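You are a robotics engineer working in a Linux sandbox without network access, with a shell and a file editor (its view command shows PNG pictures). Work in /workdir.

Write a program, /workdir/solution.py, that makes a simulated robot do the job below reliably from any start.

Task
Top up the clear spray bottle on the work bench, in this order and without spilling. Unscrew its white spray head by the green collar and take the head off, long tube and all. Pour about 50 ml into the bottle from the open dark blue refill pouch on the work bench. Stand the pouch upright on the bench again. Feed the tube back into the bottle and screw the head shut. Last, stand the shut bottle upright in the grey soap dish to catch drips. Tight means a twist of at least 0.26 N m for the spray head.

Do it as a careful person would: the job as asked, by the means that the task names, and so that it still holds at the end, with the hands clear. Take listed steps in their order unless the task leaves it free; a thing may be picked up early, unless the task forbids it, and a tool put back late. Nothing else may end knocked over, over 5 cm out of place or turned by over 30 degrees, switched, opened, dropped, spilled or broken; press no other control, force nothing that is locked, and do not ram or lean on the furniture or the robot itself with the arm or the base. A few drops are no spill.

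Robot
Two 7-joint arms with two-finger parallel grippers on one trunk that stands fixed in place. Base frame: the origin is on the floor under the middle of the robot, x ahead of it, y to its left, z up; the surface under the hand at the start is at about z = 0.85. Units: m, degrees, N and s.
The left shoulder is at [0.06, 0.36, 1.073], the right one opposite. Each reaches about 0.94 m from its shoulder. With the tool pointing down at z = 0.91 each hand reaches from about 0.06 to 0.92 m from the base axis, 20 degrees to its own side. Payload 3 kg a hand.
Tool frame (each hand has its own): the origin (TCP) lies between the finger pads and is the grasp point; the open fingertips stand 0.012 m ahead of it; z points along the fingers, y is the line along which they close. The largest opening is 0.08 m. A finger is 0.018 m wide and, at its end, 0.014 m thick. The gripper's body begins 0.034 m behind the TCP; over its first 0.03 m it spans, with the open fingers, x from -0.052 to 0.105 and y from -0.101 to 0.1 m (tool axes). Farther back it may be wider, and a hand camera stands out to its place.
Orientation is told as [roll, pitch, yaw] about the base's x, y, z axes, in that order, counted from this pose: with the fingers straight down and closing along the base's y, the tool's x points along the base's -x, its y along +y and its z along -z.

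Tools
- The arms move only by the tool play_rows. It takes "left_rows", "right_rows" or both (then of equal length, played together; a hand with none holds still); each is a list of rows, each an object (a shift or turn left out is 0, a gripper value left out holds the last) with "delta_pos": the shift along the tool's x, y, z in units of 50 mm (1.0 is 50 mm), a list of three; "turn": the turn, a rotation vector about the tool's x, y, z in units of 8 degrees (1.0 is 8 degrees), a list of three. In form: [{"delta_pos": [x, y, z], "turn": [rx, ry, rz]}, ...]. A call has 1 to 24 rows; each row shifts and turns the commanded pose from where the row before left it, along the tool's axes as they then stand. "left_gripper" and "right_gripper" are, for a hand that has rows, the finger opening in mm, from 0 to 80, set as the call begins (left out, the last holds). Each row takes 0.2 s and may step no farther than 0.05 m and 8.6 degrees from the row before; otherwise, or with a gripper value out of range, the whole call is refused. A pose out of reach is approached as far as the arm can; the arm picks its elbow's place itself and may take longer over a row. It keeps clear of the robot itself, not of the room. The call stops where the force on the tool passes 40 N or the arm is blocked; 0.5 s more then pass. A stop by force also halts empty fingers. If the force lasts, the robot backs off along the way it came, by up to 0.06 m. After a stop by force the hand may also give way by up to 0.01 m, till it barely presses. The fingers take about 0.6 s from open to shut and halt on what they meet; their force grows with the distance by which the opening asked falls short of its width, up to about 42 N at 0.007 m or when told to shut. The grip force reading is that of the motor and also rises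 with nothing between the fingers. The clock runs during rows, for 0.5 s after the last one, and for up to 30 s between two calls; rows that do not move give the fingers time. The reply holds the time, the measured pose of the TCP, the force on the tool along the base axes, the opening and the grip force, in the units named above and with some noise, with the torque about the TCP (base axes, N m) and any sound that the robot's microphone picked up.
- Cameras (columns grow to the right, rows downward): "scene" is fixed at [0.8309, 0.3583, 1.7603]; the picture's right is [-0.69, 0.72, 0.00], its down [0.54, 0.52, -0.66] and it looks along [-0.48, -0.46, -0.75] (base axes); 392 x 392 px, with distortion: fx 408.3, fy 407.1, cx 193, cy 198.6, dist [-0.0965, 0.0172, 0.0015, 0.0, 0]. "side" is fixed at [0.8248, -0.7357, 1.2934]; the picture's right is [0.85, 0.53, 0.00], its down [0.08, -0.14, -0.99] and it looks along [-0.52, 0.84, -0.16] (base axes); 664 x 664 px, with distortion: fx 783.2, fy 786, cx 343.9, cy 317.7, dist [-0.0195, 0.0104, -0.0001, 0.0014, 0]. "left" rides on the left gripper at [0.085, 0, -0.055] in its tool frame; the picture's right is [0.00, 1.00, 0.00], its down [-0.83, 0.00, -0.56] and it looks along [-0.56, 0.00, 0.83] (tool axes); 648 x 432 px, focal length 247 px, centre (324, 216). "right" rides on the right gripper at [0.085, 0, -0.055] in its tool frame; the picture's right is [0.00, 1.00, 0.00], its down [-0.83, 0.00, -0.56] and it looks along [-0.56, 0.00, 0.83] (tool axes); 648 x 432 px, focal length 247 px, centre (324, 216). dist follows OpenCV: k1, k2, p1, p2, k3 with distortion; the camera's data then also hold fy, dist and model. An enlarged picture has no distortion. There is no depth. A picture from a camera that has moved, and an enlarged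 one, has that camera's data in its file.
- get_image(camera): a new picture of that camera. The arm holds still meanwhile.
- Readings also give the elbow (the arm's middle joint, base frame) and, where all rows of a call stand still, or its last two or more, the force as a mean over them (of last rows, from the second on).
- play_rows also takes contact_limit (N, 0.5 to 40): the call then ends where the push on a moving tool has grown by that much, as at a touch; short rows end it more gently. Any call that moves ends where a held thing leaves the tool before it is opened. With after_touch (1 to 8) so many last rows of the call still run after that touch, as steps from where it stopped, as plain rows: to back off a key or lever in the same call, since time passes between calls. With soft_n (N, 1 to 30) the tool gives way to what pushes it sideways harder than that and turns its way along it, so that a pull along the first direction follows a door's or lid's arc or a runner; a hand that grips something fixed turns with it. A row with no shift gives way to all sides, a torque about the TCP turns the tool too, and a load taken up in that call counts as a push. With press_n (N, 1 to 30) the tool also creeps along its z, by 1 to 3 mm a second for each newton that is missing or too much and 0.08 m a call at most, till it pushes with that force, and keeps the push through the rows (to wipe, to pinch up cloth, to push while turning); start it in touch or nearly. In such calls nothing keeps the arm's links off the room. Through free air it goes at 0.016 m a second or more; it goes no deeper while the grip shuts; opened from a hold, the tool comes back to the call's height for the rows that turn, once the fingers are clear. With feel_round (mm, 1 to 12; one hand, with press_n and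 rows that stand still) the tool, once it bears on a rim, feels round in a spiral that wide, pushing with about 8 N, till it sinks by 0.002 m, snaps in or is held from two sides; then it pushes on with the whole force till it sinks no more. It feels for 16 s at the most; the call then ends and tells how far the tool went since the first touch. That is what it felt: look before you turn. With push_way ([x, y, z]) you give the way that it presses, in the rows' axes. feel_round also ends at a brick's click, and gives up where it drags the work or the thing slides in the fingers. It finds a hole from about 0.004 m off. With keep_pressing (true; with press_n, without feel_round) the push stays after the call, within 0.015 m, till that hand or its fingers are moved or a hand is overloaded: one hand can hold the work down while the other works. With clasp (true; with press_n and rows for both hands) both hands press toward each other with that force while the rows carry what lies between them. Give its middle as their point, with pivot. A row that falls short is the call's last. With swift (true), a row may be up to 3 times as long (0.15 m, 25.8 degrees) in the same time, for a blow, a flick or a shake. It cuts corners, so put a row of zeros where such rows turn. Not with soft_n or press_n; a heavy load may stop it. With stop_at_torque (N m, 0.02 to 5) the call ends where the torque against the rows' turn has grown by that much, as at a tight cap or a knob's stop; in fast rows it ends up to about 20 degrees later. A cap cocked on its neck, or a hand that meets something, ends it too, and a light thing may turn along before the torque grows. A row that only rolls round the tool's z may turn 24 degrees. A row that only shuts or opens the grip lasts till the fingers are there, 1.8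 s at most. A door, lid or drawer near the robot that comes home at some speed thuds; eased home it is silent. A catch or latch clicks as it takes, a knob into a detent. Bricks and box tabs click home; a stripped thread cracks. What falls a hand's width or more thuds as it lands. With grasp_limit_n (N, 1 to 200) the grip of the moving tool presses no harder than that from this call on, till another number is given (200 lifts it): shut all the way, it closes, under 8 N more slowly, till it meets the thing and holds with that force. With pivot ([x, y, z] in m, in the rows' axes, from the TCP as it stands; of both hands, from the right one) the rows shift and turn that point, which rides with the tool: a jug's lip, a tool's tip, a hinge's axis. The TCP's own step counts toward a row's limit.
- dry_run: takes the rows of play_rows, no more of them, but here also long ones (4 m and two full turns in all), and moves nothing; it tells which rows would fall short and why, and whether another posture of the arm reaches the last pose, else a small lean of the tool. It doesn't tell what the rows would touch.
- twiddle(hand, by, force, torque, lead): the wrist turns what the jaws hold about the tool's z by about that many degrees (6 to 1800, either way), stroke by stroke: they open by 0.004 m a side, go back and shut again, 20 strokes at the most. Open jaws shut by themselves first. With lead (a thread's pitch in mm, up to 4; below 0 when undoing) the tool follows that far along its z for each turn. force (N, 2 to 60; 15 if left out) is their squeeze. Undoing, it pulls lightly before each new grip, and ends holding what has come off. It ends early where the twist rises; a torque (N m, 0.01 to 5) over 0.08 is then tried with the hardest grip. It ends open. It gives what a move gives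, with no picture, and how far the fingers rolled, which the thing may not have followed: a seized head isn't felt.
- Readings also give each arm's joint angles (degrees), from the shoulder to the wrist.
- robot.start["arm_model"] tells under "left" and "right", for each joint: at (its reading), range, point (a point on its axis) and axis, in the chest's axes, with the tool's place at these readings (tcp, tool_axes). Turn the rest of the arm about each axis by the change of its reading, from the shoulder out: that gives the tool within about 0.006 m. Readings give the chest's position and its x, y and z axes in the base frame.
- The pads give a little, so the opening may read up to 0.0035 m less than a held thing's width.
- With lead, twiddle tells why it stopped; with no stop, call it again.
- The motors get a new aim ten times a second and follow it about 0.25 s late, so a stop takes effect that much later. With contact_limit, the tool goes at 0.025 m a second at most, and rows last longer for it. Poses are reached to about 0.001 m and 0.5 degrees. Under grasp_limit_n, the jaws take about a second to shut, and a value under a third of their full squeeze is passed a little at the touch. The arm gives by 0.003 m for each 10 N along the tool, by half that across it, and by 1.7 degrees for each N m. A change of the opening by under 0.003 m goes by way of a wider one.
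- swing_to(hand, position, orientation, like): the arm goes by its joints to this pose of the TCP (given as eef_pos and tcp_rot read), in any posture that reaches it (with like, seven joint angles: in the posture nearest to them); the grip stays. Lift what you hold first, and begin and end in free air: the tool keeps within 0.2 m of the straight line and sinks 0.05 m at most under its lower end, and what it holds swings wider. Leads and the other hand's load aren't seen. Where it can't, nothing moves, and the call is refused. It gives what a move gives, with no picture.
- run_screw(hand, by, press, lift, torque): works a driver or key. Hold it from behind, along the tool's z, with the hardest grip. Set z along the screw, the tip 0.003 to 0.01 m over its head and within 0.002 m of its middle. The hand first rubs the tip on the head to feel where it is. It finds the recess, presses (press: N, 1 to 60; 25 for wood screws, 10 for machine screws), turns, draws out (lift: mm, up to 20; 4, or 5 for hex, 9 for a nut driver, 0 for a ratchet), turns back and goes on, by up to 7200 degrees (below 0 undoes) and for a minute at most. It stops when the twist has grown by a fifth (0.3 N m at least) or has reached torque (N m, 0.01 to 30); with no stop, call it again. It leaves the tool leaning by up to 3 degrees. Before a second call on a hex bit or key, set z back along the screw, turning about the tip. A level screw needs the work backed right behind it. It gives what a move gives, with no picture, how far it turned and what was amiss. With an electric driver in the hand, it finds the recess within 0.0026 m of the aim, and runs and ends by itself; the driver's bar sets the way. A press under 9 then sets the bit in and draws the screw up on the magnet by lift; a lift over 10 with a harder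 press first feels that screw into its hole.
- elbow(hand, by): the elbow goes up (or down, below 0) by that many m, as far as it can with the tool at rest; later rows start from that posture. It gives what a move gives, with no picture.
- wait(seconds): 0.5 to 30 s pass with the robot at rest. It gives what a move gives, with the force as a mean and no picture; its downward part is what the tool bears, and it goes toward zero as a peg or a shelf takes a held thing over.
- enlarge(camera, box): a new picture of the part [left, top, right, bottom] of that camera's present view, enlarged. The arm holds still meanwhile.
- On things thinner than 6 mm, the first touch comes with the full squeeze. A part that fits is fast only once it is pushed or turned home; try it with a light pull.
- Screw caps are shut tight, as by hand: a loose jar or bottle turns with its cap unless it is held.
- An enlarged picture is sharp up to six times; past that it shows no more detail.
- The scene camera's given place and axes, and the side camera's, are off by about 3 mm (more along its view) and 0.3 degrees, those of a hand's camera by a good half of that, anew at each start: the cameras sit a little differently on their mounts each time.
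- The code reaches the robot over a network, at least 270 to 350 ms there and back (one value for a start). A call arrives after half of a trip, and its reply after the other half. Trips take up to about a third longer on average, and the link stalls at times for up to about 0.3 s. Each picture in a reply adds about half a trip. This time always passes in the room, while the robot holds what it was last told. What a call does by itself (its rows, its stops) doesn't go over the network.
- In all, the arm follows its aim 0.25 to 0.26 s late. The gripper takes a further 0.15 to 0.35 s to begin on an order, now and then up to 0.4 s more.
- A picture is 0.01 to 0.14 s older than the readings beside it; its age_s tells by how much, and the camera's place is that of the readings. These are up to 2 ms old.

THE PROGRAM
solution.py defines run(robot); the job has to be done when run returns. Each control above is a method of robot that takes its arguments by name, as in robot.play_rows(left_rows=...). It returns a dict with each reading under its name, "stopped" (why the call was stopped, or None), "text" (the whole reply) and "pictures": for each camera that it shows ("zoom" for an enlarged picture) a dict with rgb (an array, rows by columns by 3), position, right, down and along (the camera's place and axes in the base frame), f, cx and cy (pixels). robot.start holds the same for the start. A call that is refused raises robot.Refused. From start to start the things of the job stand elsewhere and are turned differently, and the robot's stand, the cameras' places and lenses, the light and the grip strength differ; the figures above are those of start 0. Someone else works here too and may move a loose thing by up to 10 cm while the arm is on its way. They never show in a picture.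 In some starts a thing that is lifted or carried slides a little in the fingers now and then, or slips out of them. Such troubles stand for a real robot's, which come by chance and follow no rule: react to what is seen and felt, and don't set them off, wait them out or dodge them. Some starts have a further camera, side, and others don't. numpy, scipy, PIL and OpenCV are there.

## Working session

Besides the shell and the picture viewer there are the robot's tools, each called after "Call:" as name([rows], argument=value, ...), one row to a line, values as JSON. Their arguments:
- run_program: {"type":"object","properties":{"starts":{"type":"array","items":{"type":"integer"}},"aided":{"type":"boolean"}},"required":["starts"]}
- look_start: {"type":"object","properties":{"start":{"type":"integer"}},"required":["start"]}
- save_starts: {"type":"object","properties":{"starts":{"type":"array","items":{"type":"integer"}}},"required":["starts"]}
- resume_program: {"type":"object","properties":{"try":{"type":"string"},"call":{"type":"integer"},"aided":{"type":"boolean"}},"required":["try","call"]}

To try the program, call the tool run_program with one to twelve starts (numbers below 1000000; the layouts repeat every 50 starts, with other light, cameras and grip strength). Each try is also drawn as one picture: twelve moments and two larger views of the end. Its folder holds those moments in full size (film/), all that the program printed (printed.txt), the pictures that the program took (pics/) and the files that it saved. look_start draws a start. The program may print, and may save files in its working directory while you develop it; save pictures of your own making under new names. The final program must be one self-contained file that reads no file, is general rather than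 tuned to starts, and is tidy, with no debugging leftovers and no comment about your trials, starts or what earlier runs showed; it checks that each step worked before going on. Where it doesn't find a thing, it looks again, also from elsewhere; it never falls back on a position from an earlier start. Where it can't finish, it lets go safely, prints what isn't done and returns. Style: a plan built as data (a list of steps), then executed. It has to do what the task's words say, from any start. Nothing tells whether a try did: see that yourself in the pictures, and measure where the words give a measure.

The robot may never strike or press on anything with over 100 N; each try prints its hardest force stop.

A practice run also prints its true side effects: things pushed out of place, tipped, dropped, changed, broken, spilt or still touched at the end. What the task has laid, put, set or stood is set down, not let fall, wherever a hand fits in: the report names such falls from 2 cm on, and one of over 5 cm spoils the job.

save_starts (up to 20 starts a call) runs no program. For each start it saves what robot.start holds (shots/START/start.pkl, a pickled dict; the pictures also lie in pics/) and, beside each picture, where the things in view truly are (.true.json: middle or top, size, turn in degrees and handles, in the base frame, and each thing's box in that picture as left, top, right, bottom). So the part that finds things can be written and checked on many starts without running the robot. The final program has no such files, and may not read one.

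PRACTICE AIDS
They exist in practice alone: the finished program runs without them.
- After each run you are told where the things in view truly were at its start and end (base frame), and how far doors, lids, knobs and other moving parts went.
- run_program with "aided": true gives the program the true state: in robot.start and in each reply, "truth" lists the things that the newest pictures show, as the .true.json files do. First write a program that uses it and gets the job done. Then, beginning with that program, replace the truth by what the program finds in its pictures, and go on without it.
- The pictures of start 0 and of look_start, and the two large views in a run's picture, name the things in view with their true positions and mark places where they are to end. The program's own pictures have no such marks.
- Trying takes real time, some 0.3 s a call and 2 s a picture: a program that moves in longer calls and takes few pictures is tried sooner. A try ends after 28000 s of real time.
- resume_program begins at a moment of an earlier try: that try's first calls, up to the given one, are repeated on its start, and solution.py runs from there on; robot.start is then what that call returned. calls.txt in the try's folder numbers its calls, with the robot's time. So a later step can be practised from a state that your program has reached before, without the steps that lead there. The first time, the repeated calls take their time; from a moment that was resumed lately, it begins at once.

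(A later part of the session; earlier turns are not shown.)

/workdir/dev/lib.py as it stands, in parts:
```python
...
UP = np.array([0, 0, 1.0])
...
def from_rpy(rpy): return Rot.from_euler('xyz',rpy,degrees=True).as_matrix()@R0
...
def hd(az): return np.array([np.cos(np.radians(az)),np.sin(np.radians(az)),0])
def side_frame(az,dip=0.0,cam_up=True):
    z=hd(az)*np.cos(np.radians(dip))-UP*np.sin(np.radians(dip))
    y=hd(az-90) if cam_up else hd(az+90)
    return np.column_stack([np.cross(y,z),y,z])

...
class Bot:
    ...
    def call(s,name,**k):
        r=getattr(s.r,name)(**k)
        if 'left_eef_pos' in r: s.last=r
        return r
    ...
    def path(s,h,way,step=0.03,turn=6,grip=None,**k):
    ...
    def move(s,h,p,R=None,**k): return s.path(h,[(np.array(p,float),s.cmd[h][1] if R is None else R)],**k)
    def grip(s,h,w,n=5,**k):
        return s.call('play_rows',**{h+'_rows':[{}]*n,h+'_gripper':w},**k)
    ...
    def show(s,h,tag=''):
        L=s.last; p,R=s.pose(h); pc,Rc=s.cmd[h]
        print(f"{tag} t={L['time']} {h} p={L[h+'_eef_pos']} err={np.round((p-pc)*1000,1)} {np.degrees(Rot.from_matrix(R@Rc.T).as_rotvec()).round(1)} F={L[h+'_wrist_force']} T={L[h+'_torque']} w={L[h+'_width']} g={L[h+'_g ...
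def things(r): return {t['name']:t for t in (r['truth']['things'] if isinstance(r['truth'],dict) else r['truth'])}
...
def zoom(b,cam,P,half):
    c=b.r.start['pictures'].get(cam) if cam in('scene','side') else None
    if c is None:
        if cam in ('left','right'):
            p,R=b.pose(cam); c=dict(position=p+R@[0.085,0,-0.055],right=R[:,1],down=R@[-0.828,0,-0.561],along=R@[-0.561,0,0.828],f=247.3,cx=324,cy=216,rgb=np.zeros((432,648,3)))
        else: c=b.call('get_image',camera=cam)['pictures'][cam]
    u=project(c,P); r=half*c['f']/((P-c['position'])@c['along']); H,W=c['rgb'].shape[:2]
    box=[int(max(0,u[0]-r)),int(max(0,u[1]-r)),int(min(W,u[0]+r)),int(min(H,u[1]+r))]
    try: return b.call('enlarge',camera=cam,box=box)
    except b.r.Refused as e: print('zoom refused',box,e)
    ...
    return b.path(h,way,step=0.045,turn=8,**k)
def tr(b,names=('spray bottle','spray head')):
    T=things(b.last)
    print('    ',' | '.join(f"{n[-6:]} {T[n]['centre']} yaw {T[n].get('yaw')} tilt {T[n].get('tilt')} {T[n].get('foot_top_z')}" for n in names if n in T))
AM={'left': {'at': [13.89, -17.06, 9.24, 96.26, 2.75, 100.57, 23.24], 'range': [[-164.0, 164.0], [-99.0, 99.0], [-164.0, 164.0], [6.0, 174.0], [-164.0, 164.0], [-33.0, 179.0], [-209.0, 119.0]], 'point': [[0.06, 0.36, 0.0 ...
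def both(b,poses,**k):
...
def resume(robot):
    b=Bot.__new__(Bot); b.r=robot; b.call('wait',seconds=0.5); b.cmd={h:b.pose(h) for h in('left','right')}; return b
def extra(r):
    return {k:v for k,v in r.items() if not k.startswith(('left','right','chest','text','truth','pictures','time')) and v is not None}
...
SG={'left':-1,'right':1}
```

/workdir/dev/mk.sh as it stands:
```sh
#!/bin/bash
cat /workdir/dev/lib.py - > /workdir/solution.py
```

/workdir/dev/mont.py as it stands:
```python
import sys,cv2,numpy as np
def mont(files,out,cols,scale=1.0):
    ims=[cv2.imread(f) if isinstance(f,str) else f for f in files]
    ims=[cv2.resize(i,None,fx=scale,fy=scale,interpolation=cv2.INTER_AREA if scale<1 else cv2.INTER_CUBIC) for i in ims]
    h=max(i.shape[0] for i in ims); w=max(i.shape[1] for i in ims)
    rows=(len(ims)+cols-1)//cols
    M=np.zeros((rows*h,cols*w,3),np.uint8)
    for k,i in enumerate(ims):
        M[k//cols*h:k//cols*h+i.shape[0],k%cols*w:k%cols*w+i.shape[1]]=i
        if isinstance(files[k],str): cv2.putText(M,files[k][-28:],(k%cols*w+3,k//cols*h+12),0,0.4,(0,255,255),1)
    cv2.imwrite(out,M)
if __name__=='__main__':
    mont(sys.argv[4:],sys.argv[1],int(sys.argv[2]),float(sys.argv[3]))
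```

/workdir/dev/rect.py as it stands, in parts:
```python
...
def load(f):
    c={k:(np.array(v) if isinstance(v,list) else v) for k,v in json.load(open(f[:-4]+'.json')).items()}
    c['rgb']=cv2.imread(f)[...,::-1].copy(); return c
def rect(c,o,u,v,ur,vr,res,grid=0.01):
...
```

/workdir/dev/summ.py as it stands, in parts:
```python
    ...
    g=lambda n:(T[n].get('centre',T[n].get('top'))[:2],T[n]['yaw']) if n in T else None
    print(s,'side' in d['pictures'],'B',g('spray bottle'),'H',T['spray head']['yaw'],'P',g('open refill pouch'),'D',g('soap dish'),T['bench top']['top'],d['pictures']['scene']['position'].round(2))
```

View /workdir/tmp/m.png

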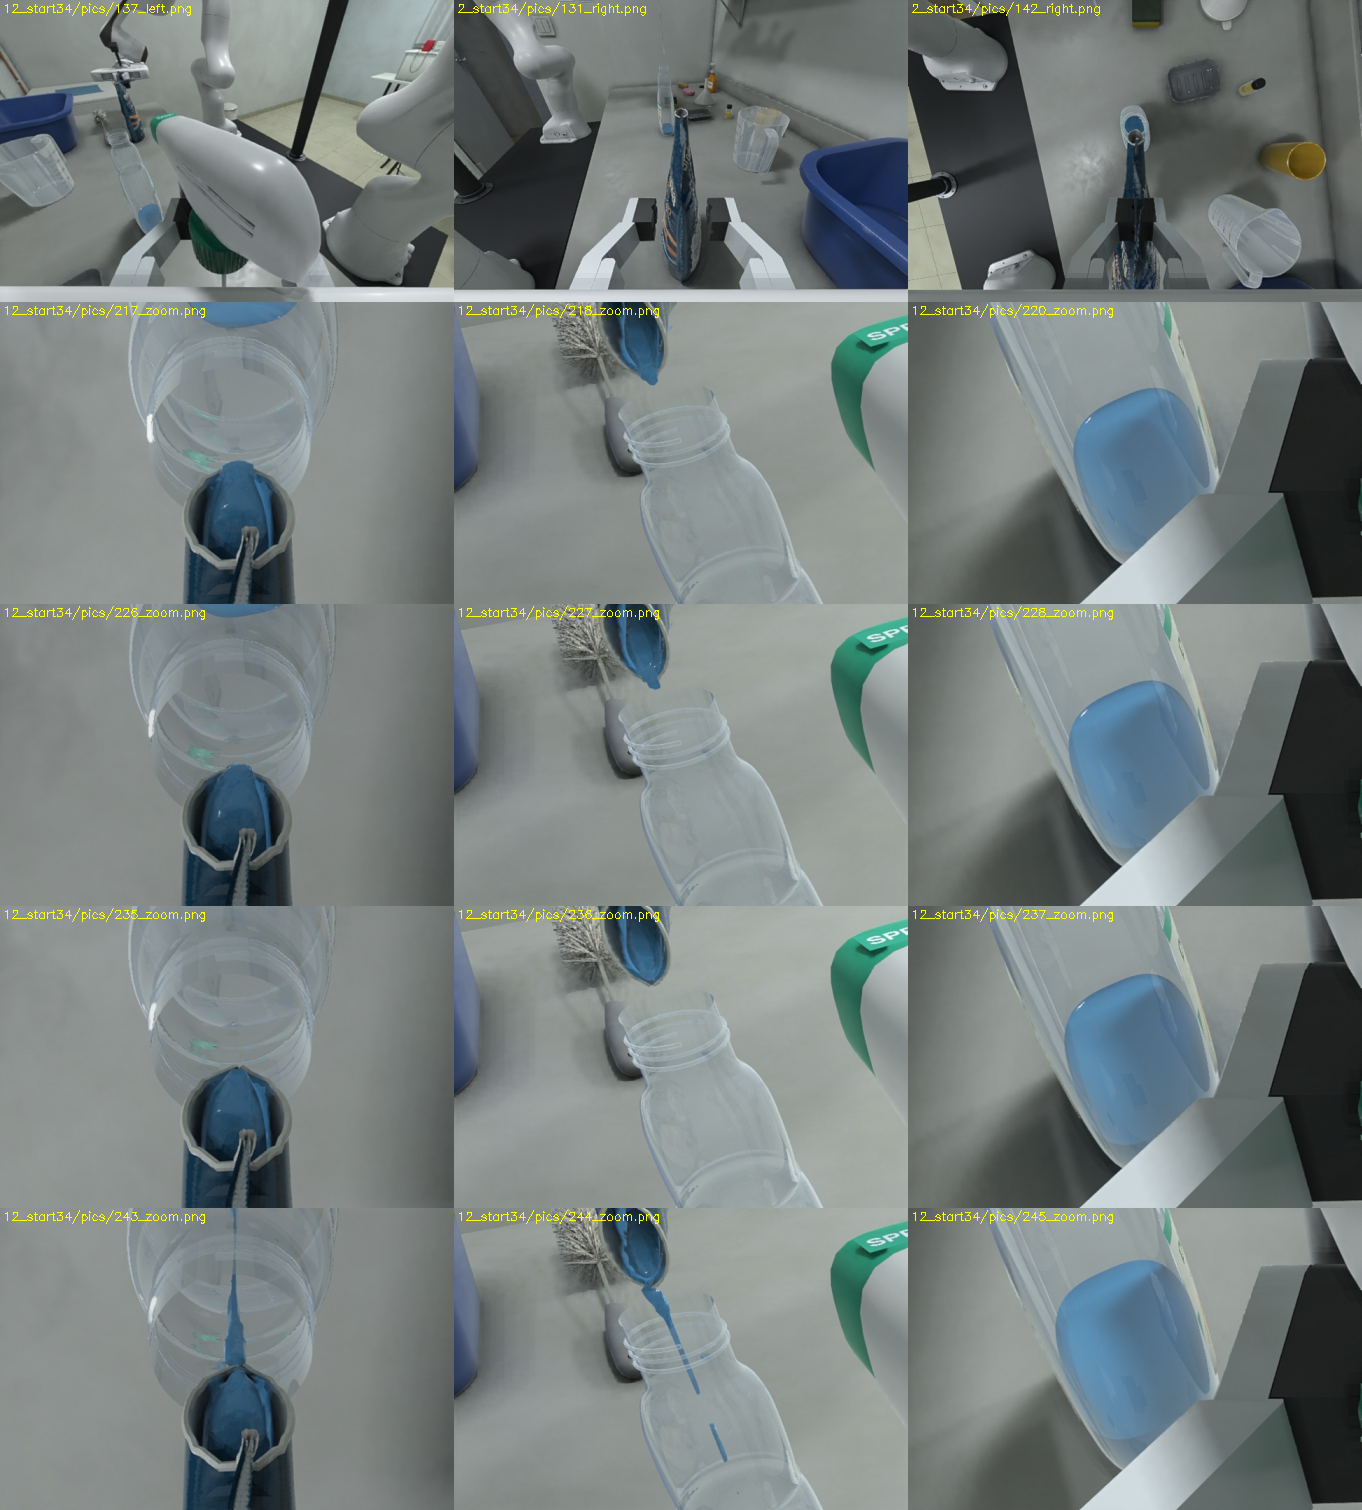

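```bash
cd /workdir; dev/mk.sh <<'E'
def run(robot):
    b=resume(robot); PN=['open refill pouch']
    W=np.array([0.481,0.054,0.85]); Q=np.array([0.42,-0.389,0.85]); az=75
    col=lambda X,a,back=0,dz=0:(X+UP*(0.229+dz)-hd(a)*back,side_frame(a))
    body=lambda X,a,back=0:(X+UP*0.11-hd(a)*(back+0.018),side_frame(a))
    G=Q-hd(az)*0.043+UP*0.232
    b.move('right',b.cmd['right'][0]+[0,-0.08,0.02]); b.move('right',G+UP*0.04+hd(az)*0.1,side_frame(az,2),turn=4); b.move('right',G+UP*0.02); tr(b,PN)
    b.move('right',G-UP*0.01,step=0.002,contact_limit=2); b.show('right'); b.grip('right',30); b.move('right',G-hd(az)*0.06); tr(b,PN)
    b.move('right',G-hd(az)*0.06+UP*0.14)
    b.move('left',W+[-0.035,0.25,0.479]); b.move('left',*col(W,-60,0,0.245)); tr(b)
    b.move('right',*col(W,90,0.06,0.14)); b.move('right',*col(W,90,0.06,0.02))
    for a in (95,55):
        b.move('right',*col(W,a,0.06,0.02)); zoom(b,'right',W+UP*0.26,0.05)
    b.move('left',*col(W-hd(-19)*0.006,-60,0,0.245)); b.move('left',*col(W-hd(-19)*0.006,-60,0,0.20),step=0.005); tr(b)
    b.move('left',*col(W,-60,0,0.05),step=0.012); tr(b); zoom(b,'right',W+UP*0.26,0.05)
    b.move('right',*col(W,90,0.07,0.0));b.move('right',*body(W,90,0.06),grip=80); b.move('right',*body(W,90),step=0.012); b.grip('right',0,5,grasp_limit_n=35)
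    def arc(f,h,a0,a1,*a):
        b.path(h,[f(W,x,*a) for x in np.linspace(a0,a1,int(abs(a1-a0)/6)+2)])
    arc(body,'right',90,60)
    b.move('left',*col(W,-60,0,-0.005),step=0.002,contact_limit=3); b.show('left'); tr(b)
    rel=461
    def stroke(t,a0,a1,th0,th1,**k):
        nonlocal rel
        h='left' if t=='right' else 'right'; d=(a1-a0)-(th1-th0); n=int(max(abs(a1-a0),abs(th1-th0))/5)+1
        S=np.linspace(0,1,n+1)[1:]
        r=both(b,{t:[col(W,a0+s*(a1-a0),0,(rel+s*d)/360*0.0032-0.0005) for s in S],h:[body(W,SG[h]*90+th0+s*(th1-th0)) for s in S]},**k)
        rel+=d; L=b.last; T=things(L); H=T['spray head']; print(rel,L[t+'_wrist_force'],L[t+'_torque'],L[h+'_torque'],H['yaw'],T['spray bottle']['yaw'],H['foot_top_z'][1],H['tilt'],extra(r)); return L[t+'_torque'][2]
    dz=lambda:rel/360*0.0032
    def back(t,a0,a1):
        b.grip(t,46,3); arc(col,t,a0,a1,0.012,dz()); b.move(t,*col(W,a1,0,dz()),step=0.005); b.grip(t,0,5,grasp_limit_n=200)
    def swap(t,a0,th0,th1,a1):
        h='left' if t=='right' else 'right'
        b.grip(t,46,3); b.move(t,*col(W,a0,0.078))
        arc(body,h,SG[h]*90+th0,SG[h]*90+th1)
        a=SG[t]*90+th1
        arc(col,t,a0,a,0.078); b.move(t,*body(W,a,0.06),grip=80); b.move(t,*body(W,a),step=0.012)
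        b.grip(h,80,4);b.grip(t,0,5,grasp_limit_n=35)
        a=SG[h]*90+th1
        b.path(h,[body(W,a,0.06),col(W,a,0.078)]); arc(col,h,a,a1,0.078); b.call('get_image',camera=h)
        b.move(h,*col(W,a1,0,dz()),step=0.012,grip=46); b.grip(h,0,5,grasp_limit_n=200)
    stroke('left',-60,-75,-30,-25); stroke('left',-75,-100,-25,-15); stroke('left',-100,-135,-15,0)
    b.move('left',*col(W,-135,0,dz()+0.003),step=0.002); r=b.call('wait',seconds=0.5); print('pull',r['left_mean force']); b.move('left',*col(W,-135,0,dz()))
    back('left',-135,-60); stroke('left',-60,-135,0,0)
    swap('left',-135,0,-20,135); stroke('right',135,65,-20,20)
    b.grip('right',46,3); arc(body,'left',-70,-80); back('right',65,135); stroke('right',135,65,10,20)
    swap('right',65,20,-20,-65); stroke('left',-65,-105,-20,0); a=-105
    for i in range(14):
        t=stroke('left',a,a-3,0,0); a-=3
        if t>0.6: break
E
```

```text
(no output)
```

Call:
resume_program(try="012_start34", call=235, aided=true)

```text
start 34: the program ran to its end; ended at 568 s after 86 calls; force stops 0; side effects: spray bench is still touched; spray bench/cap is still touched; picture: runs/013_start34/film.png
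truly, at the start (base frame, m): spray bottle middle [0.43, 0.159, 0.969], turned -90.0 degrees; open refill pouch middle [0.465, -0.258, 0.975], turned 2.0 degrees; bench top top [0.585, -0.02, 0.85], turned -90.0 degrees; soap dish middle [0.641, 0.149, 0.862], turned -177.0 degrees; spray head middle [0.43, 0.158, 0.999], turned -90.0 degrees; spray nozzle middle [0.43, 0.111, 1.12], turned to 90.0 degrees (shut 0.0, open 90.0); trigger middle [0.43, 0.125, 1.088], turned to -0.0 degrees (shut 0.0, open 19.0); clay mask jar middle [0.87, -0.19, 1.367], turned -80.0 degrees; lid middle [0.87, -0.19, 1.39], turned -80.0 degrees; mouthwash bottle middle [0.87, -0.06, 1.448], turned -89.0 degrees; shower gel bottle middle [0.87, 0.06, 1.43], turned -98.0 degrees; measuring jug middle [0.64, -0.211, 0.922], turned -120.0 degrees
truly, at the end (base frame, m): spray bottle middle [0.482, 0.055, 0.969], turned -92.0 degrees; open refill pouch middle [0.421, -0.384, 0.975], turned 75.0 degrees; bench top top [0.585, -0.02, 0.85], turned -90.0 degrees; soap dish middle [0.641, 0.149, 0.862], turned -177.0 degrees; spray head middle [0.482, 0.055, 0.999], turned -97.0 degrees; trigger middle [0.479, 0.022, 1.088], turned to -0.0 degrees (shut 0.0, open 19.0); spray nozzle middle [0.477, 0.007, 1.12], turned to 90.0 degrees (shut 0.0, open 90.0); vial cap middle [0.77, 0.109, 0.904], turned -90.0 degrees; oil vial middle [0.77, 0.109, 0.879], turned -90.0 degrees; measuring jug middle [0.679, -0.213, 0.922], turned -110.0 degrees; scouring sponge middle [0.56, 0.35, 0.865]; plastic tumbler middle [0.82, -0.071, 0.896], turned -90.0 degrees; funnel middle [0.75, 0.329, 0.912], turned -90.0 degrees
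truly, parts that move: spray nozzle turns from 0 (shut) to 90 (open) degrees: 90 at the start, 90 to 90 on the way, 90 at the end; trigger turns from 0 (shut) to 19 (open) degrees: -0 at the start, -0 to -0 on the way, -0 at the end
, 0.969] yaw -90.0 tilt 0 [0.85, 1.088] | y head [0.479, 0.059, 1.245] yaw -18.0 tilt 0 [1.107, 1.383]
     bottle [0.481, 0.054, 0.969] yaw -90.0 tilt 0 [0.85, 1.088] | y head [0.474, 0.059, 1.199] yaw -18.0 tilt 0 [1.062, 1.337]
     bottle [0.481, 0.054, 0.969] yaw -90.0 tilt 0 [0.85, 1.088] | y head [0.479, 0.057, 1.05] yaw -18.0 tilt 0 [0.912, 1.187]
STOP stopped in row 18 (left hand): the force on the tool changed by as muc
 t=450.9 left p=[0.4805, 0.0542, 1.0995] err=[0. 0. 0.] [0. 0. 0.] F=[0.0, 0.9, 1.1] T=[0.05, 0.0, -0.03] w=0.0321 g=51.5 q=[15.0, -16.0, 12.0, 153.0, 139.0, 57.0, 30.0]
     bottle [0.481, 0.053, 0.969] yaw -120.0 tilt 0 [0.85, 1.088] | y head [0.479, 0.058, 1.019] yaw -18.0 tilt 0 [0.882, 1.157]
441 [-3.2, -2.6, 38.0] [-0.4, 0.28, 0.12] [-0.09, -0.03, -0.3] -32.0 -116.0 1.158 3 {}
406 [0.1, -3.0, 7.2] [0.03, 0.04, -0.05] [-0.1, 0.03, 0.0] -57.0 -105.0 1.142 1 {}
356 [-3.5, -2.3, 9.4] [-0.1, -0.14, -0.01] [0.18, 0.26, -0.17] -92.0 -91.0 1.142 1 {}
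pull [-2.78, -2.36, -1.61]
281 [1.2, -0.2, -0.7] [-0.09, 0.02, -0.02] [0.08, -0.1, 0.03] -166.0 -90.0 1.14 0 {}
171 [0.7, 1.9, 4.7] [-0.01, 0.0, -0.02] [0.06, -0.07, 0.0] 104.0 -70.0 1.139 0 {}
91 [2.3, 0.6, 3.4] [0.17, 0.15, 0.01] [0.01, -0.25, -0.08] 23.0 -70.0 1.138 0 {}
31 [-2.3, 1.4, 4.7] [-0.06, 0.11, 0.01] [0.0, 0.05, -0.03] -56.0 -91.0 1.137 0 {}
28 [-3.5, 0.3, 5.0] [-0.19, 0.38, 0.04] [0.07, 0.07, -0.04] -59.0 -91.0 1.137 0 {}
25 [-3.3, 1.7, 5.0] [0.07, 0.29, 0.0] [0.01, -0.03, -0.1] -62.0 -91.0 1.137 0 {}
22 [-2.2, -0.1, 1.6] [0.04, 0.3, 0.03] [0.05, 0.02, -0.1] -65.0 -91.0 1.137 0 {}
19 [-4.2, -0.7, 4.1] [-0.16, 0.32, -0.05] [0.08, 0.08, -0.06] -67.0 -91.0 1.137 0 {}
16 [-2.2, -0.9, 3.7] [-0.03, 0.12, 0.03] [-0.01, 0.07, -0.09] -71.0 -91.0 1.137 0 {}
13 [-3.8, 0.4, 3.5] [-0.14, 0.38, 0.02] [0.12, 0.12, -0.08] -73.0 -91.0 1.137 0 {}
10 [-4.6, 0.8, 2.3] [0.03, 0.29, 0.05] [0.02, 0.11, -0.08] -76.0 -91.0 1.137 0 {}
7 [-3.1, 1.3, 3.6] [0.16, 0.21, 0.07] [0.0, 0.11, -0.1] -79.0 -91.0 1.137 0 {}
4 [-3.7, 0.3, 3.5] [-0.01, 0.33, 0.13] [0.07, 0.13, -0.18] -82.0 -91.0 1.137 0 {}
1 [-4.2, 0.3, 3.6] [-0.03, 0.37, 0.16] [0.04, 0.09, -0.24] -85.0 -91.0 1.137 0 {}
-2 [-3.3, 1.2, 3.9] [0.04, 0.21, 0.25] [0.08, 0.11, -0.25] -88.0 -91.0 1.137 0 {}
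-5 [-4.0, 0.4, 3.9] [-0.01, 0.33, 0.27] [0.1, 0.18, -0.34] -91.0 -92.0 1.137 0 {}
-8 [-3.0, -0.1, 3.7] [0.06, 0.23, 0.37] [-0.09, 0.11, -0.43] -94.0 -92.0 1.137 0 {}
-11 [-4.8, 1.2, 4.7] [0.11, 0.39, 0.37] [0.05, 0.15, -0.42] -97.0 -92.0 1.137 0 {}
```

```bash
cd /workdir; D=runs/013_start34; head -c 1300 $D/printed.txt; python3 dev/mont.py tmp/m.png 3 1 $(ls $D/pics/*zoom.png | tail -3)
```

```text
      pouch [0.418, -0.387, 0.997] yaw 75.0 tilt 1 [0.87, 1.124]
STOP stopped in row 12 (right hand): the force on the tool changed by as mu
 t=406.1 right p=[0.4081, -0.4302, 1.0819] err=[0. 0. 0.] [0. 0. 0.] F=[-0.2, -0.3, 0.7] T=[-0.02, -0.03, -0.01] w=0.0016 g=51.6 q=[-48.0, -8.0, 2.0, 147.0, 64.0, 108.0, 36.0]
      pouch [0.421, -0.384, 0.975] yaw 75.0 tilt 0 [0.85, 1.101]
     bottle [0.481, 0.054, 0.969] yaw -90.0 tilt 0 [0.85, 1.088] | y head [0.479, 0.059, 1.245] yaw -18.0 tilt 0 [1.107, 1.383]
     bottle [0.481, 0.054, 0.969] yaw -90.0 tilt 0 [0.85, 1.088] | y head [0.474, 0.059, 1.199] yaw -18.0 tilt 0 [1.062, 1.337]
     bottle [0.481, 0.054, 0.969] yaw -90.0 tilt 0 [0.85, 1.088] | y head [0.479, 0.057, 1.05] yaw -18.0 tilt 0 [0.912, 1.187]
STOP stopped in row 18 (left hand): the force on the tool changed by as muc
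 t=450.9 left p=[0.4805, 0.0542, 1.0995] err=[0. 0. 0.] [0. 0. 0.] F=[0.0, 0.9, 1.1] T=[0.05, 0.0, -0.03] w=0.0321 g=51.5 q=[15.0, -16.0, 12.0, 153.0, 139.0, 57.0, 30.0]
     bottle [0.481, 0.053, 0.969] yaw -120.0 tilt 0 [0.85, 1.088] | y head [0.479, 0.058, 1.019] yaw -18.0 tilt 0 [0.882, 1.157]
441 [-3.2, -2.6, 38.0] [-0.4, 0.28, 0.12] [-0.09, -0.03, -0.3] -32.0 -116.0 1.158 3 {}
406 [0.1, -3.0, 7.2] [0.03, 0.04, -0.05] [-0.1, 0.03, 0.0] -57.0 -105.0 1
```

View /workdir/tmp/m.png

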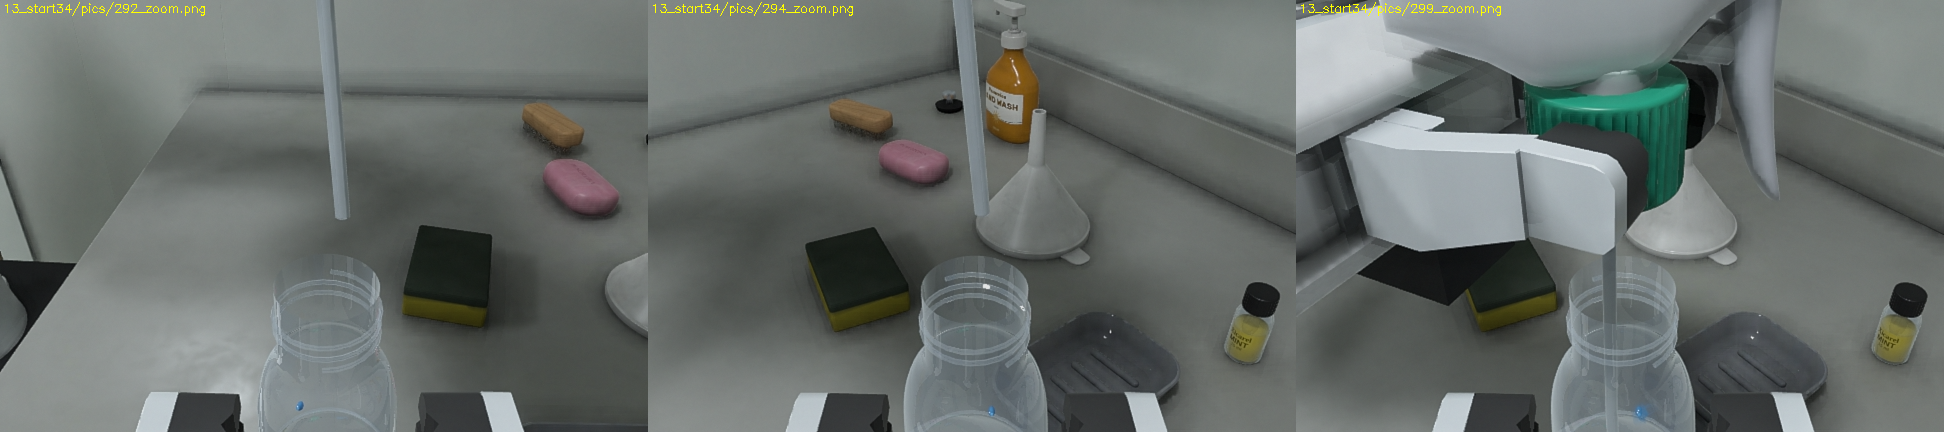

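```bash
cd /workdir
python3 - <<'E'
import sys; sys.path.insert(0,'dev')
from rect import *
acc=[]
for s in range(40):
    d=pickle.load(open(f'shots/{s}/start.pkl','rb'))
    for h in('left','right'):
        c=d['pictures'][h]; p=np.array(d[h+'_eef_pos']); R=from_rpy(d[h+'_tcp_rot'])
        acc.append(np.r_[R.T@(c['position']-p)*1000,c['f'],c['cx'],c['cy'],R.T@c['along'],d[h+'_width']])
        if s==0 and h=='left': im=rect(c,p+R[:,0]*0.009,R[:,1],R[:,2],(-.07,.07),(-0.04,0.02),0.00015,0.005)
acc=np.array(acc); np.set_printoptions(suppress=True,precision=4,linewidth=150); print(acc.mean(0),acc.std(0),acc[:4],sep='\n')
c=load('runs/004_start0/pics/009_zoom.png'); y=c['right']; z=c['along']*0.828-c['down']*0.561; x=np.cross(y,z); p=c['position']-x*0.085+z*0.055
im2=rect(c,p+x*0.009,y,z,(-.07,.07),(-0.04,0.02),0.00015,0.005)
mont([im,im2],'tmp/m.png',2)
E
```

```text
[ 85.025    0.0063 -54.9425 247.3    324.     216.      -0.5624  -0.0002   0.8269   0.08  ]
[0.4888 0.4558 0.5593 0.     0.     0.     0.0007 0.0009 0.0005 0.0001]
[[ 85.6     -0.5    -54.5    247.3    324.     216.      -0.5612  -0.0029   0.8277   0.08  ]
 [ 84.3     -0.2    -55.4    247.3    324.     216.      -0.561   -0.0028   0.8278   0.0801]
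 [ 85.3     -0.4    -54.7    247.3    324.     216.      -0.5633  -0.0008   0.8263   0.0798]
 [ 84.5002   0.0525 -55.6    247.3    324.     216.      -0.5632   0.0002   0.8263   0.0801]]
```

View /workdir/tmp/m.png

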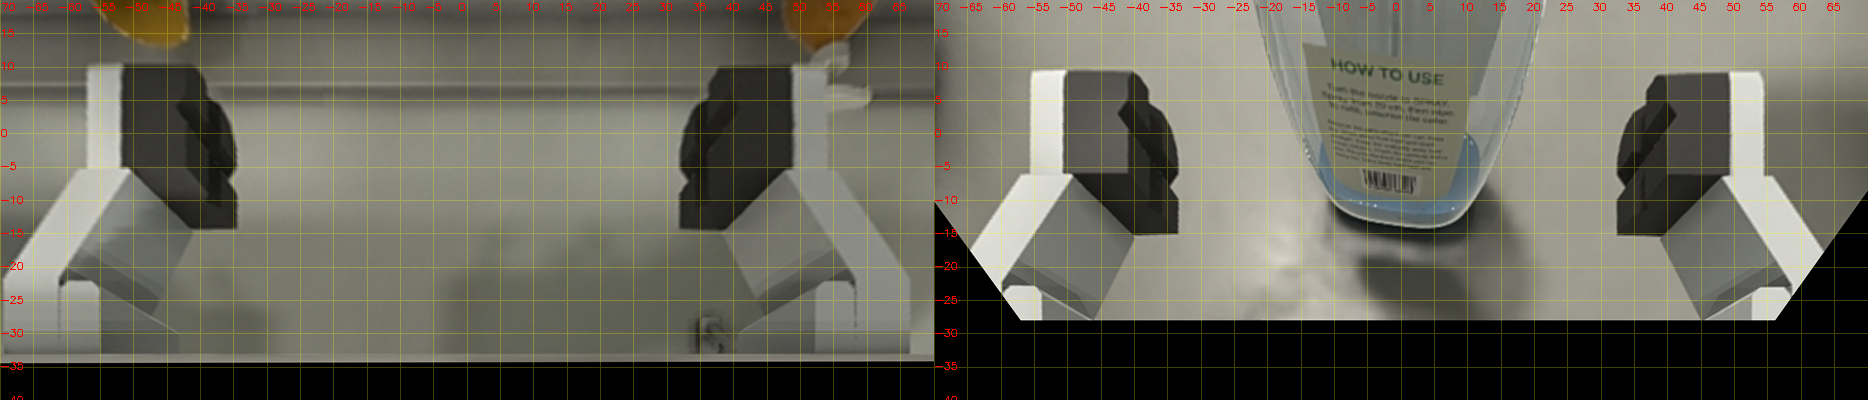

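```bash
cd /workdir; ls; cat dev/lib.py; cat dev/mk.sh
```

```text
dev
pics
runs
shots
solution.py
start0
tmp
import time, pickle
import cv2
import numpy as np
from scipy.spatial.transform import Rotation as Rot

R0 = np.diag([-1.0, 1.0, -1.0])
UP = np.array([0, 0, 1.0])
def unit(v): v=np.asarray(v,float); return v/np.linalg.norm(v)
def rot(axis,deg): return Rot.from_rotvec(unit(axis)*np.radians(deg)).as_matrix()
def from_rpy(rpy): return Rot.from_euler('xyz',rpy,degrees=True).as_matrix()@R0
def to_rpy(R):
    import warnings
    with warnings.catch_warnings():
        warnings.simplefilter('ignore')
        return Rot.from_matrix(R@R0).as_euler('xyz',degrees=True)
def hd(az): return np.array([np.cos(np.radians(az)),np.sin(np.radians(az)),0])
def side_frame(az,dip=0.0,cam_up=True):
    z=hd(az)*np.cos(np.radians(dip))-UP*np.sin(np.radians(dip))
    y=hd(az-90) if cam_up else hd(az+90)
    return np.column_stack([np.cross(y,z),y,z])

class Kin:
    def __init__(s,m,chest):
        s.at=np.array(m['at']); s.lo,s.hi=np.array(m['range']).T
        s.pt=np.array(m['point'])+chest; s.ax=np.array([unit(a) for a in m['axis']])
        s.tcp=np.array(m['tcp'])+chest; s.R=Rot.from_matrix(np.array(m['tool_axes']).T).as_matrix()
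        s.K=[np.array([[0,-a[2],a[1]],[a[2],0,-a[0]],[-a[1],a[0],0]]) for a in s.ax]
    def fk(s,q):
        R=np.eye(3); t=np.zeros(3); P=[];A=[]
        for i,d in enumerate(np.radians(q-s.at)):
            P.append(R@s.pt[i]+t);A.append(R@s.ax[i])
            K=s.K[i]; r=np.eye(3)+np.sin(d)*K+(1-np.cos(d))*K@K
            t=t+R@(s.pt[i]-r@s.pt[i]); R=R@r
        return R@s.tcp+t,R@s.R,np.array(P),np.array(A)
    def ik(s,p,R,q,it=60,m=3):
        q=np.array(q,float)
        for _ in range(it):
            p0,R_,P,A=s.fk(q)
            e=np.r_[p-p0,0.3*Rot.from_matrix(R@R_.T).as_rotvec()]
            if np.linalg.norm(e)<3e-4: return q,True
            J=np.vstack([np.cross(A,p0-P).T,0.3*A.T])
            dq=np.degrees(J.T@np.linalg.solve(J@J.T+1e-4*np.eye(6),e))
            q=np.clip(q+dq*min(1,20/np.abs(dq).max()),s.lo+m,s.hi-m)
        return q,False

class Bot:
    def __init__(s,robot):
        s.r=robot; s.last=robot.start
        s.cmd={h:s.pose(h) for h in('left','right')}
    def pose(s,h): return np.array(s.last[h+'_eef_pos']),from_rpy(s.last[h+'_tcp_rot'])
    def q(s,h): return np.array(s.last[h+'_joint angles'])
    def call(s,name,**k):
        r=getattr(s.r,name)(**k)
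        if 'left_eef_pos' in r: s.last=r
        return r
    def rows(s,h,way,step=0.03,turn=6):
        p,R=s.cmd[h]; out=[]
        for p1,R1 in way:
            rv=Rot.from_matrix(R.T@R1).as_rotvec()
            n=max(1,int(np.ceil(max(np.linalg.norm(p1-p)/step,np.degrees(np.linalg.norm(rv))/turn)-1e-6)))
            dp=(p1-p)/n; dR=Rot.from_rotvec(rv/n).as_matrix()
            for i in range(n):
                row={'delta_pos':(R.T@dp/0.05).tolist(),'turn':(np.degrees(rv/n)/8).tolist()}
                p=p+dp;R=R@dR; out.append((row,(p,R)))
        return out
    def path(s,h,way,step=0.03,turn=6,grip=None,**k):
        rows=s.rows(h,way,step,turn)
        if grip is not None: k[h+'_gripper']=grip
        for i in range(0,len(rows),24):
            c=rows[i:i+24]
            r=s.call('play_rows',**{h+'_rows':[x[0] for x in c]},**k)
            s.cmd[h]=c[-1][1]
            if r['stopped']:
                print('STOP',r['stopped'][:70]); s.cmd[h]=s.pose(h); break
        return r
    def move(s,h,p,R=None,**k): return s.path(h,[(np.array(p,float),s.cmd[h][1] if R is None else R)],**k)
    def grip(s,h,w,n=5,**k):
        return s.call('play_rows',**{h+'_rows':[{}]*n,h+'_gripper':w},**k)
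    def swing(s,h,p,R,like=None):
        k={} if like is None else {'like':[float(x) for x in like]}
        r=s.call('swing_to',hand=h,position=[float(x) for x in p],orientation=to_rpy(R).tolist(),**k)
        s.cmd[h]=s.pose(h); return r
    def show(s,h,tag=''):
        L=s.last; p,R=s.pose(h); pc,Rc=s.cmd[h]
        print(f"{tag} t={L['time']} {h} p={L[h+'_eef_pos']} err={np.round((p-pc)*1000,1)} {np.degrees(Rot.from_matrix(R@Rc.T).as_rotvec()).round(1)} F={L[h+'_wrist_force']} T={L[h+'_torque']} w={L[h+'_width']} g={L[h+'_grip_force']} q={s.q(h).round(0).tolist()}")
def things(r): return {t['name']:t for t in (r['truth']['things'] if isinstance(r['truth'],dict) else r['truth'])}
def project(c,P):
    d=np.asarray(P)-c['position']; z=d@c['along']; x=d@c['right']/z; y=d@c['down']/z
    if 'dist' in c:
        k1,k2,p1,p2,k3=c['dist']; r=x*x+y*y; g=1+k1*r+k2*r*r+k3*r**3
        x,y=x*g+2*p1*x*y+p2*(r+2*x*x),y*g+p1*(r+2*y*y)+2*p2*x*y
    return np.stack([c['cx']+c['f']*x,c['cy']+c.get('fy',c['f'])*y],-1)
def zoom(b,cam,P,half):
    c=b.r.start['pictures'].get(cam) if cam in('scene','side') else None
    if c is None:
        if cam in ('left','right'):
            p,R=b.pose(cam); c=dict(position=p+R@[0.085,0,-0.055],right=R[:,1],down=R@[-0.828,0,-0.561],along=R@[-0.561,0,0.828],f=247.3,cx=324,cy=216,rgb=np.zeros((432,648,3)))
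        else: c=b.call('get_image',camera=cam)['pictures'][cam]
    u=project(c,P); r=half*c['f']/((P-c['position'])@c['along']); H,W=c['rgb'].shape[:2]
    box=[int(max(0,u[0]-r)),int(max(0,u[1]-r)),int(min(W,u[0]+r)),int(min(H,u[1]+r))]
    try: return b.call('enlarge',camera=cam,box=box)
    except b.r.Refused as e: print('zoom refused',box,e)
def jmove(b,h,p,R,like,**k):
    K=Kin(AM[h],np.array([0,0,1.073]))
    q1,ok=K.ik(p,R,like); q0=b.q(h); print('jmove',h,ok,q1.round(0))
    n=int(np.abs(q1-q0).max()/8)+1
    way=[K.fk(q0+(q1-q0)*t)[:2] for t in np.linspace(0,1,n+1)[1:-1]]+[(p,R)]
    return b.path(h,way,step=0.045,turn=8,**k)
def tr(b,names=('spray bottle','spray head')):
    T=things(b.last)
    print('    ',' | '.join(f"{n[-6:]} {T[n]['centre']} yaw {T[n].get('yaw')} tilt {T[n].get('tilt')} {T[n].get('foot_top_z')}" for n in names if n in T))
AM={'left': {'at': [13.89, -17.06, 9.24, 96.26, 2.75, 100.57, 23.24], 'range': [[-164.0, 164.0], [-99.0, 99.0], [-164.0, 164.0], [6.0, 174.0], [-164.0, 164.0], [-33.0, 179.0], [-209.0, 119.0]], 'point': [[0.06, 0.36, 0.0], [0.06, 0.36, 0.0], [-0.03, 0.3823, 0.3021], [0.0424, 0.3507, 0.326], [0.3737, 0.2041, 0.4775], [0.3737, 0.2041, 0.4775], [0.4546, 0.1694, 0.3705]], 'axis': [[0.0, 0.0, -1.0], [0.24, 0.9708, 0.0], [0.2849, -0.0704, -0.956], [0.386, 0.9213, 0.0471], [-0.9032, 0.3878, -0.1837], [0.3946, 0.9189, -0.0001], [-0.0001, 0.0001, 1.0]], 'slides': [False, False, False, False, False, False, False], 'tcp': [0.4546, 0.1694, 0.2705], 'tool_axes': [[-1.0, 0.0, -0.0001], [0.0, 1.0, -0.0001], [0.0001, -0.0001, -1.0]]}, 'right': {'at': [11.21, -17.49, 8.71, 90.07, 2.73, 107.21, 20.33], 'range': [[-164.0, 164.0], [-99.0, 99.0], [-164.0, 164.0], [6.0, 174.0], [-164.0, 164.0], [-33.0, 179.0], [-209.0, 119.0]], 'point': [[0.06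, -0.36, 0.0], [0.06, -0.36, 0.0], [-0.0332, -0.3785, 0.3014], [0.0407, -0.3511, 0.3259], [0.3604, -0.2284, 0.5183], [0.3604, -0.2284, 0.5183], [0.4429, -0.1979, 0.4113]], 'axis': [[0.0, 0.0, 1.0], [-0.1944, 0.9809, 0.0], [-0.2948, -0.0584, 0.9538], [-0.3338, 0.9416, -0.0455], [0.8957, 0.3318, 0.296], [-0.3474, 0.9377, 0.0], [0.0, 0.0, -1.0]], 'slides': [False, False, False, False, False, False, False], 'tcp': [0.4429, -0.1979, 0.3113], 'tool_axes': [[-1.0, -0.0001, 0.0], [-0.0001, 1.0, 0.0], [0.0, 0.0, -1.0]]}}
def both(b,poses,**k):
    rows={}
    for h,way in poses.items():
        rr=b.rows(h,way,step=0.05,turn=8.5); rows[h+'_rows']=[x[0] for x in rr]; b.cmd[h]=rr[-1][1]
    r=b.call('play_rows',**rows,**k)
    if r['stopped']:
        print('STOP',r['stopped'][:200])
        for h in poses: b.cmd[h]=b.pose(h)
    return r
def resume(robot):
    b=Bot.__new__(Bot); b.r=robot; b.call('wait',seconds=0.5); b.cmd={h:b.pose(h) for h in('left','right')}; return b
def extra(r):
    return {k:v for k,v in r.items() if not k.startswith(('left','right','chest','text','truth','pictures','time')) and v is not None}
Rz=lambda a: rot(UP,a)@R0
SG={'left':-1,'right':1}
#!/bin/bash
cat /workdir/dev/lib.py - > /workdir/solution.py
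```

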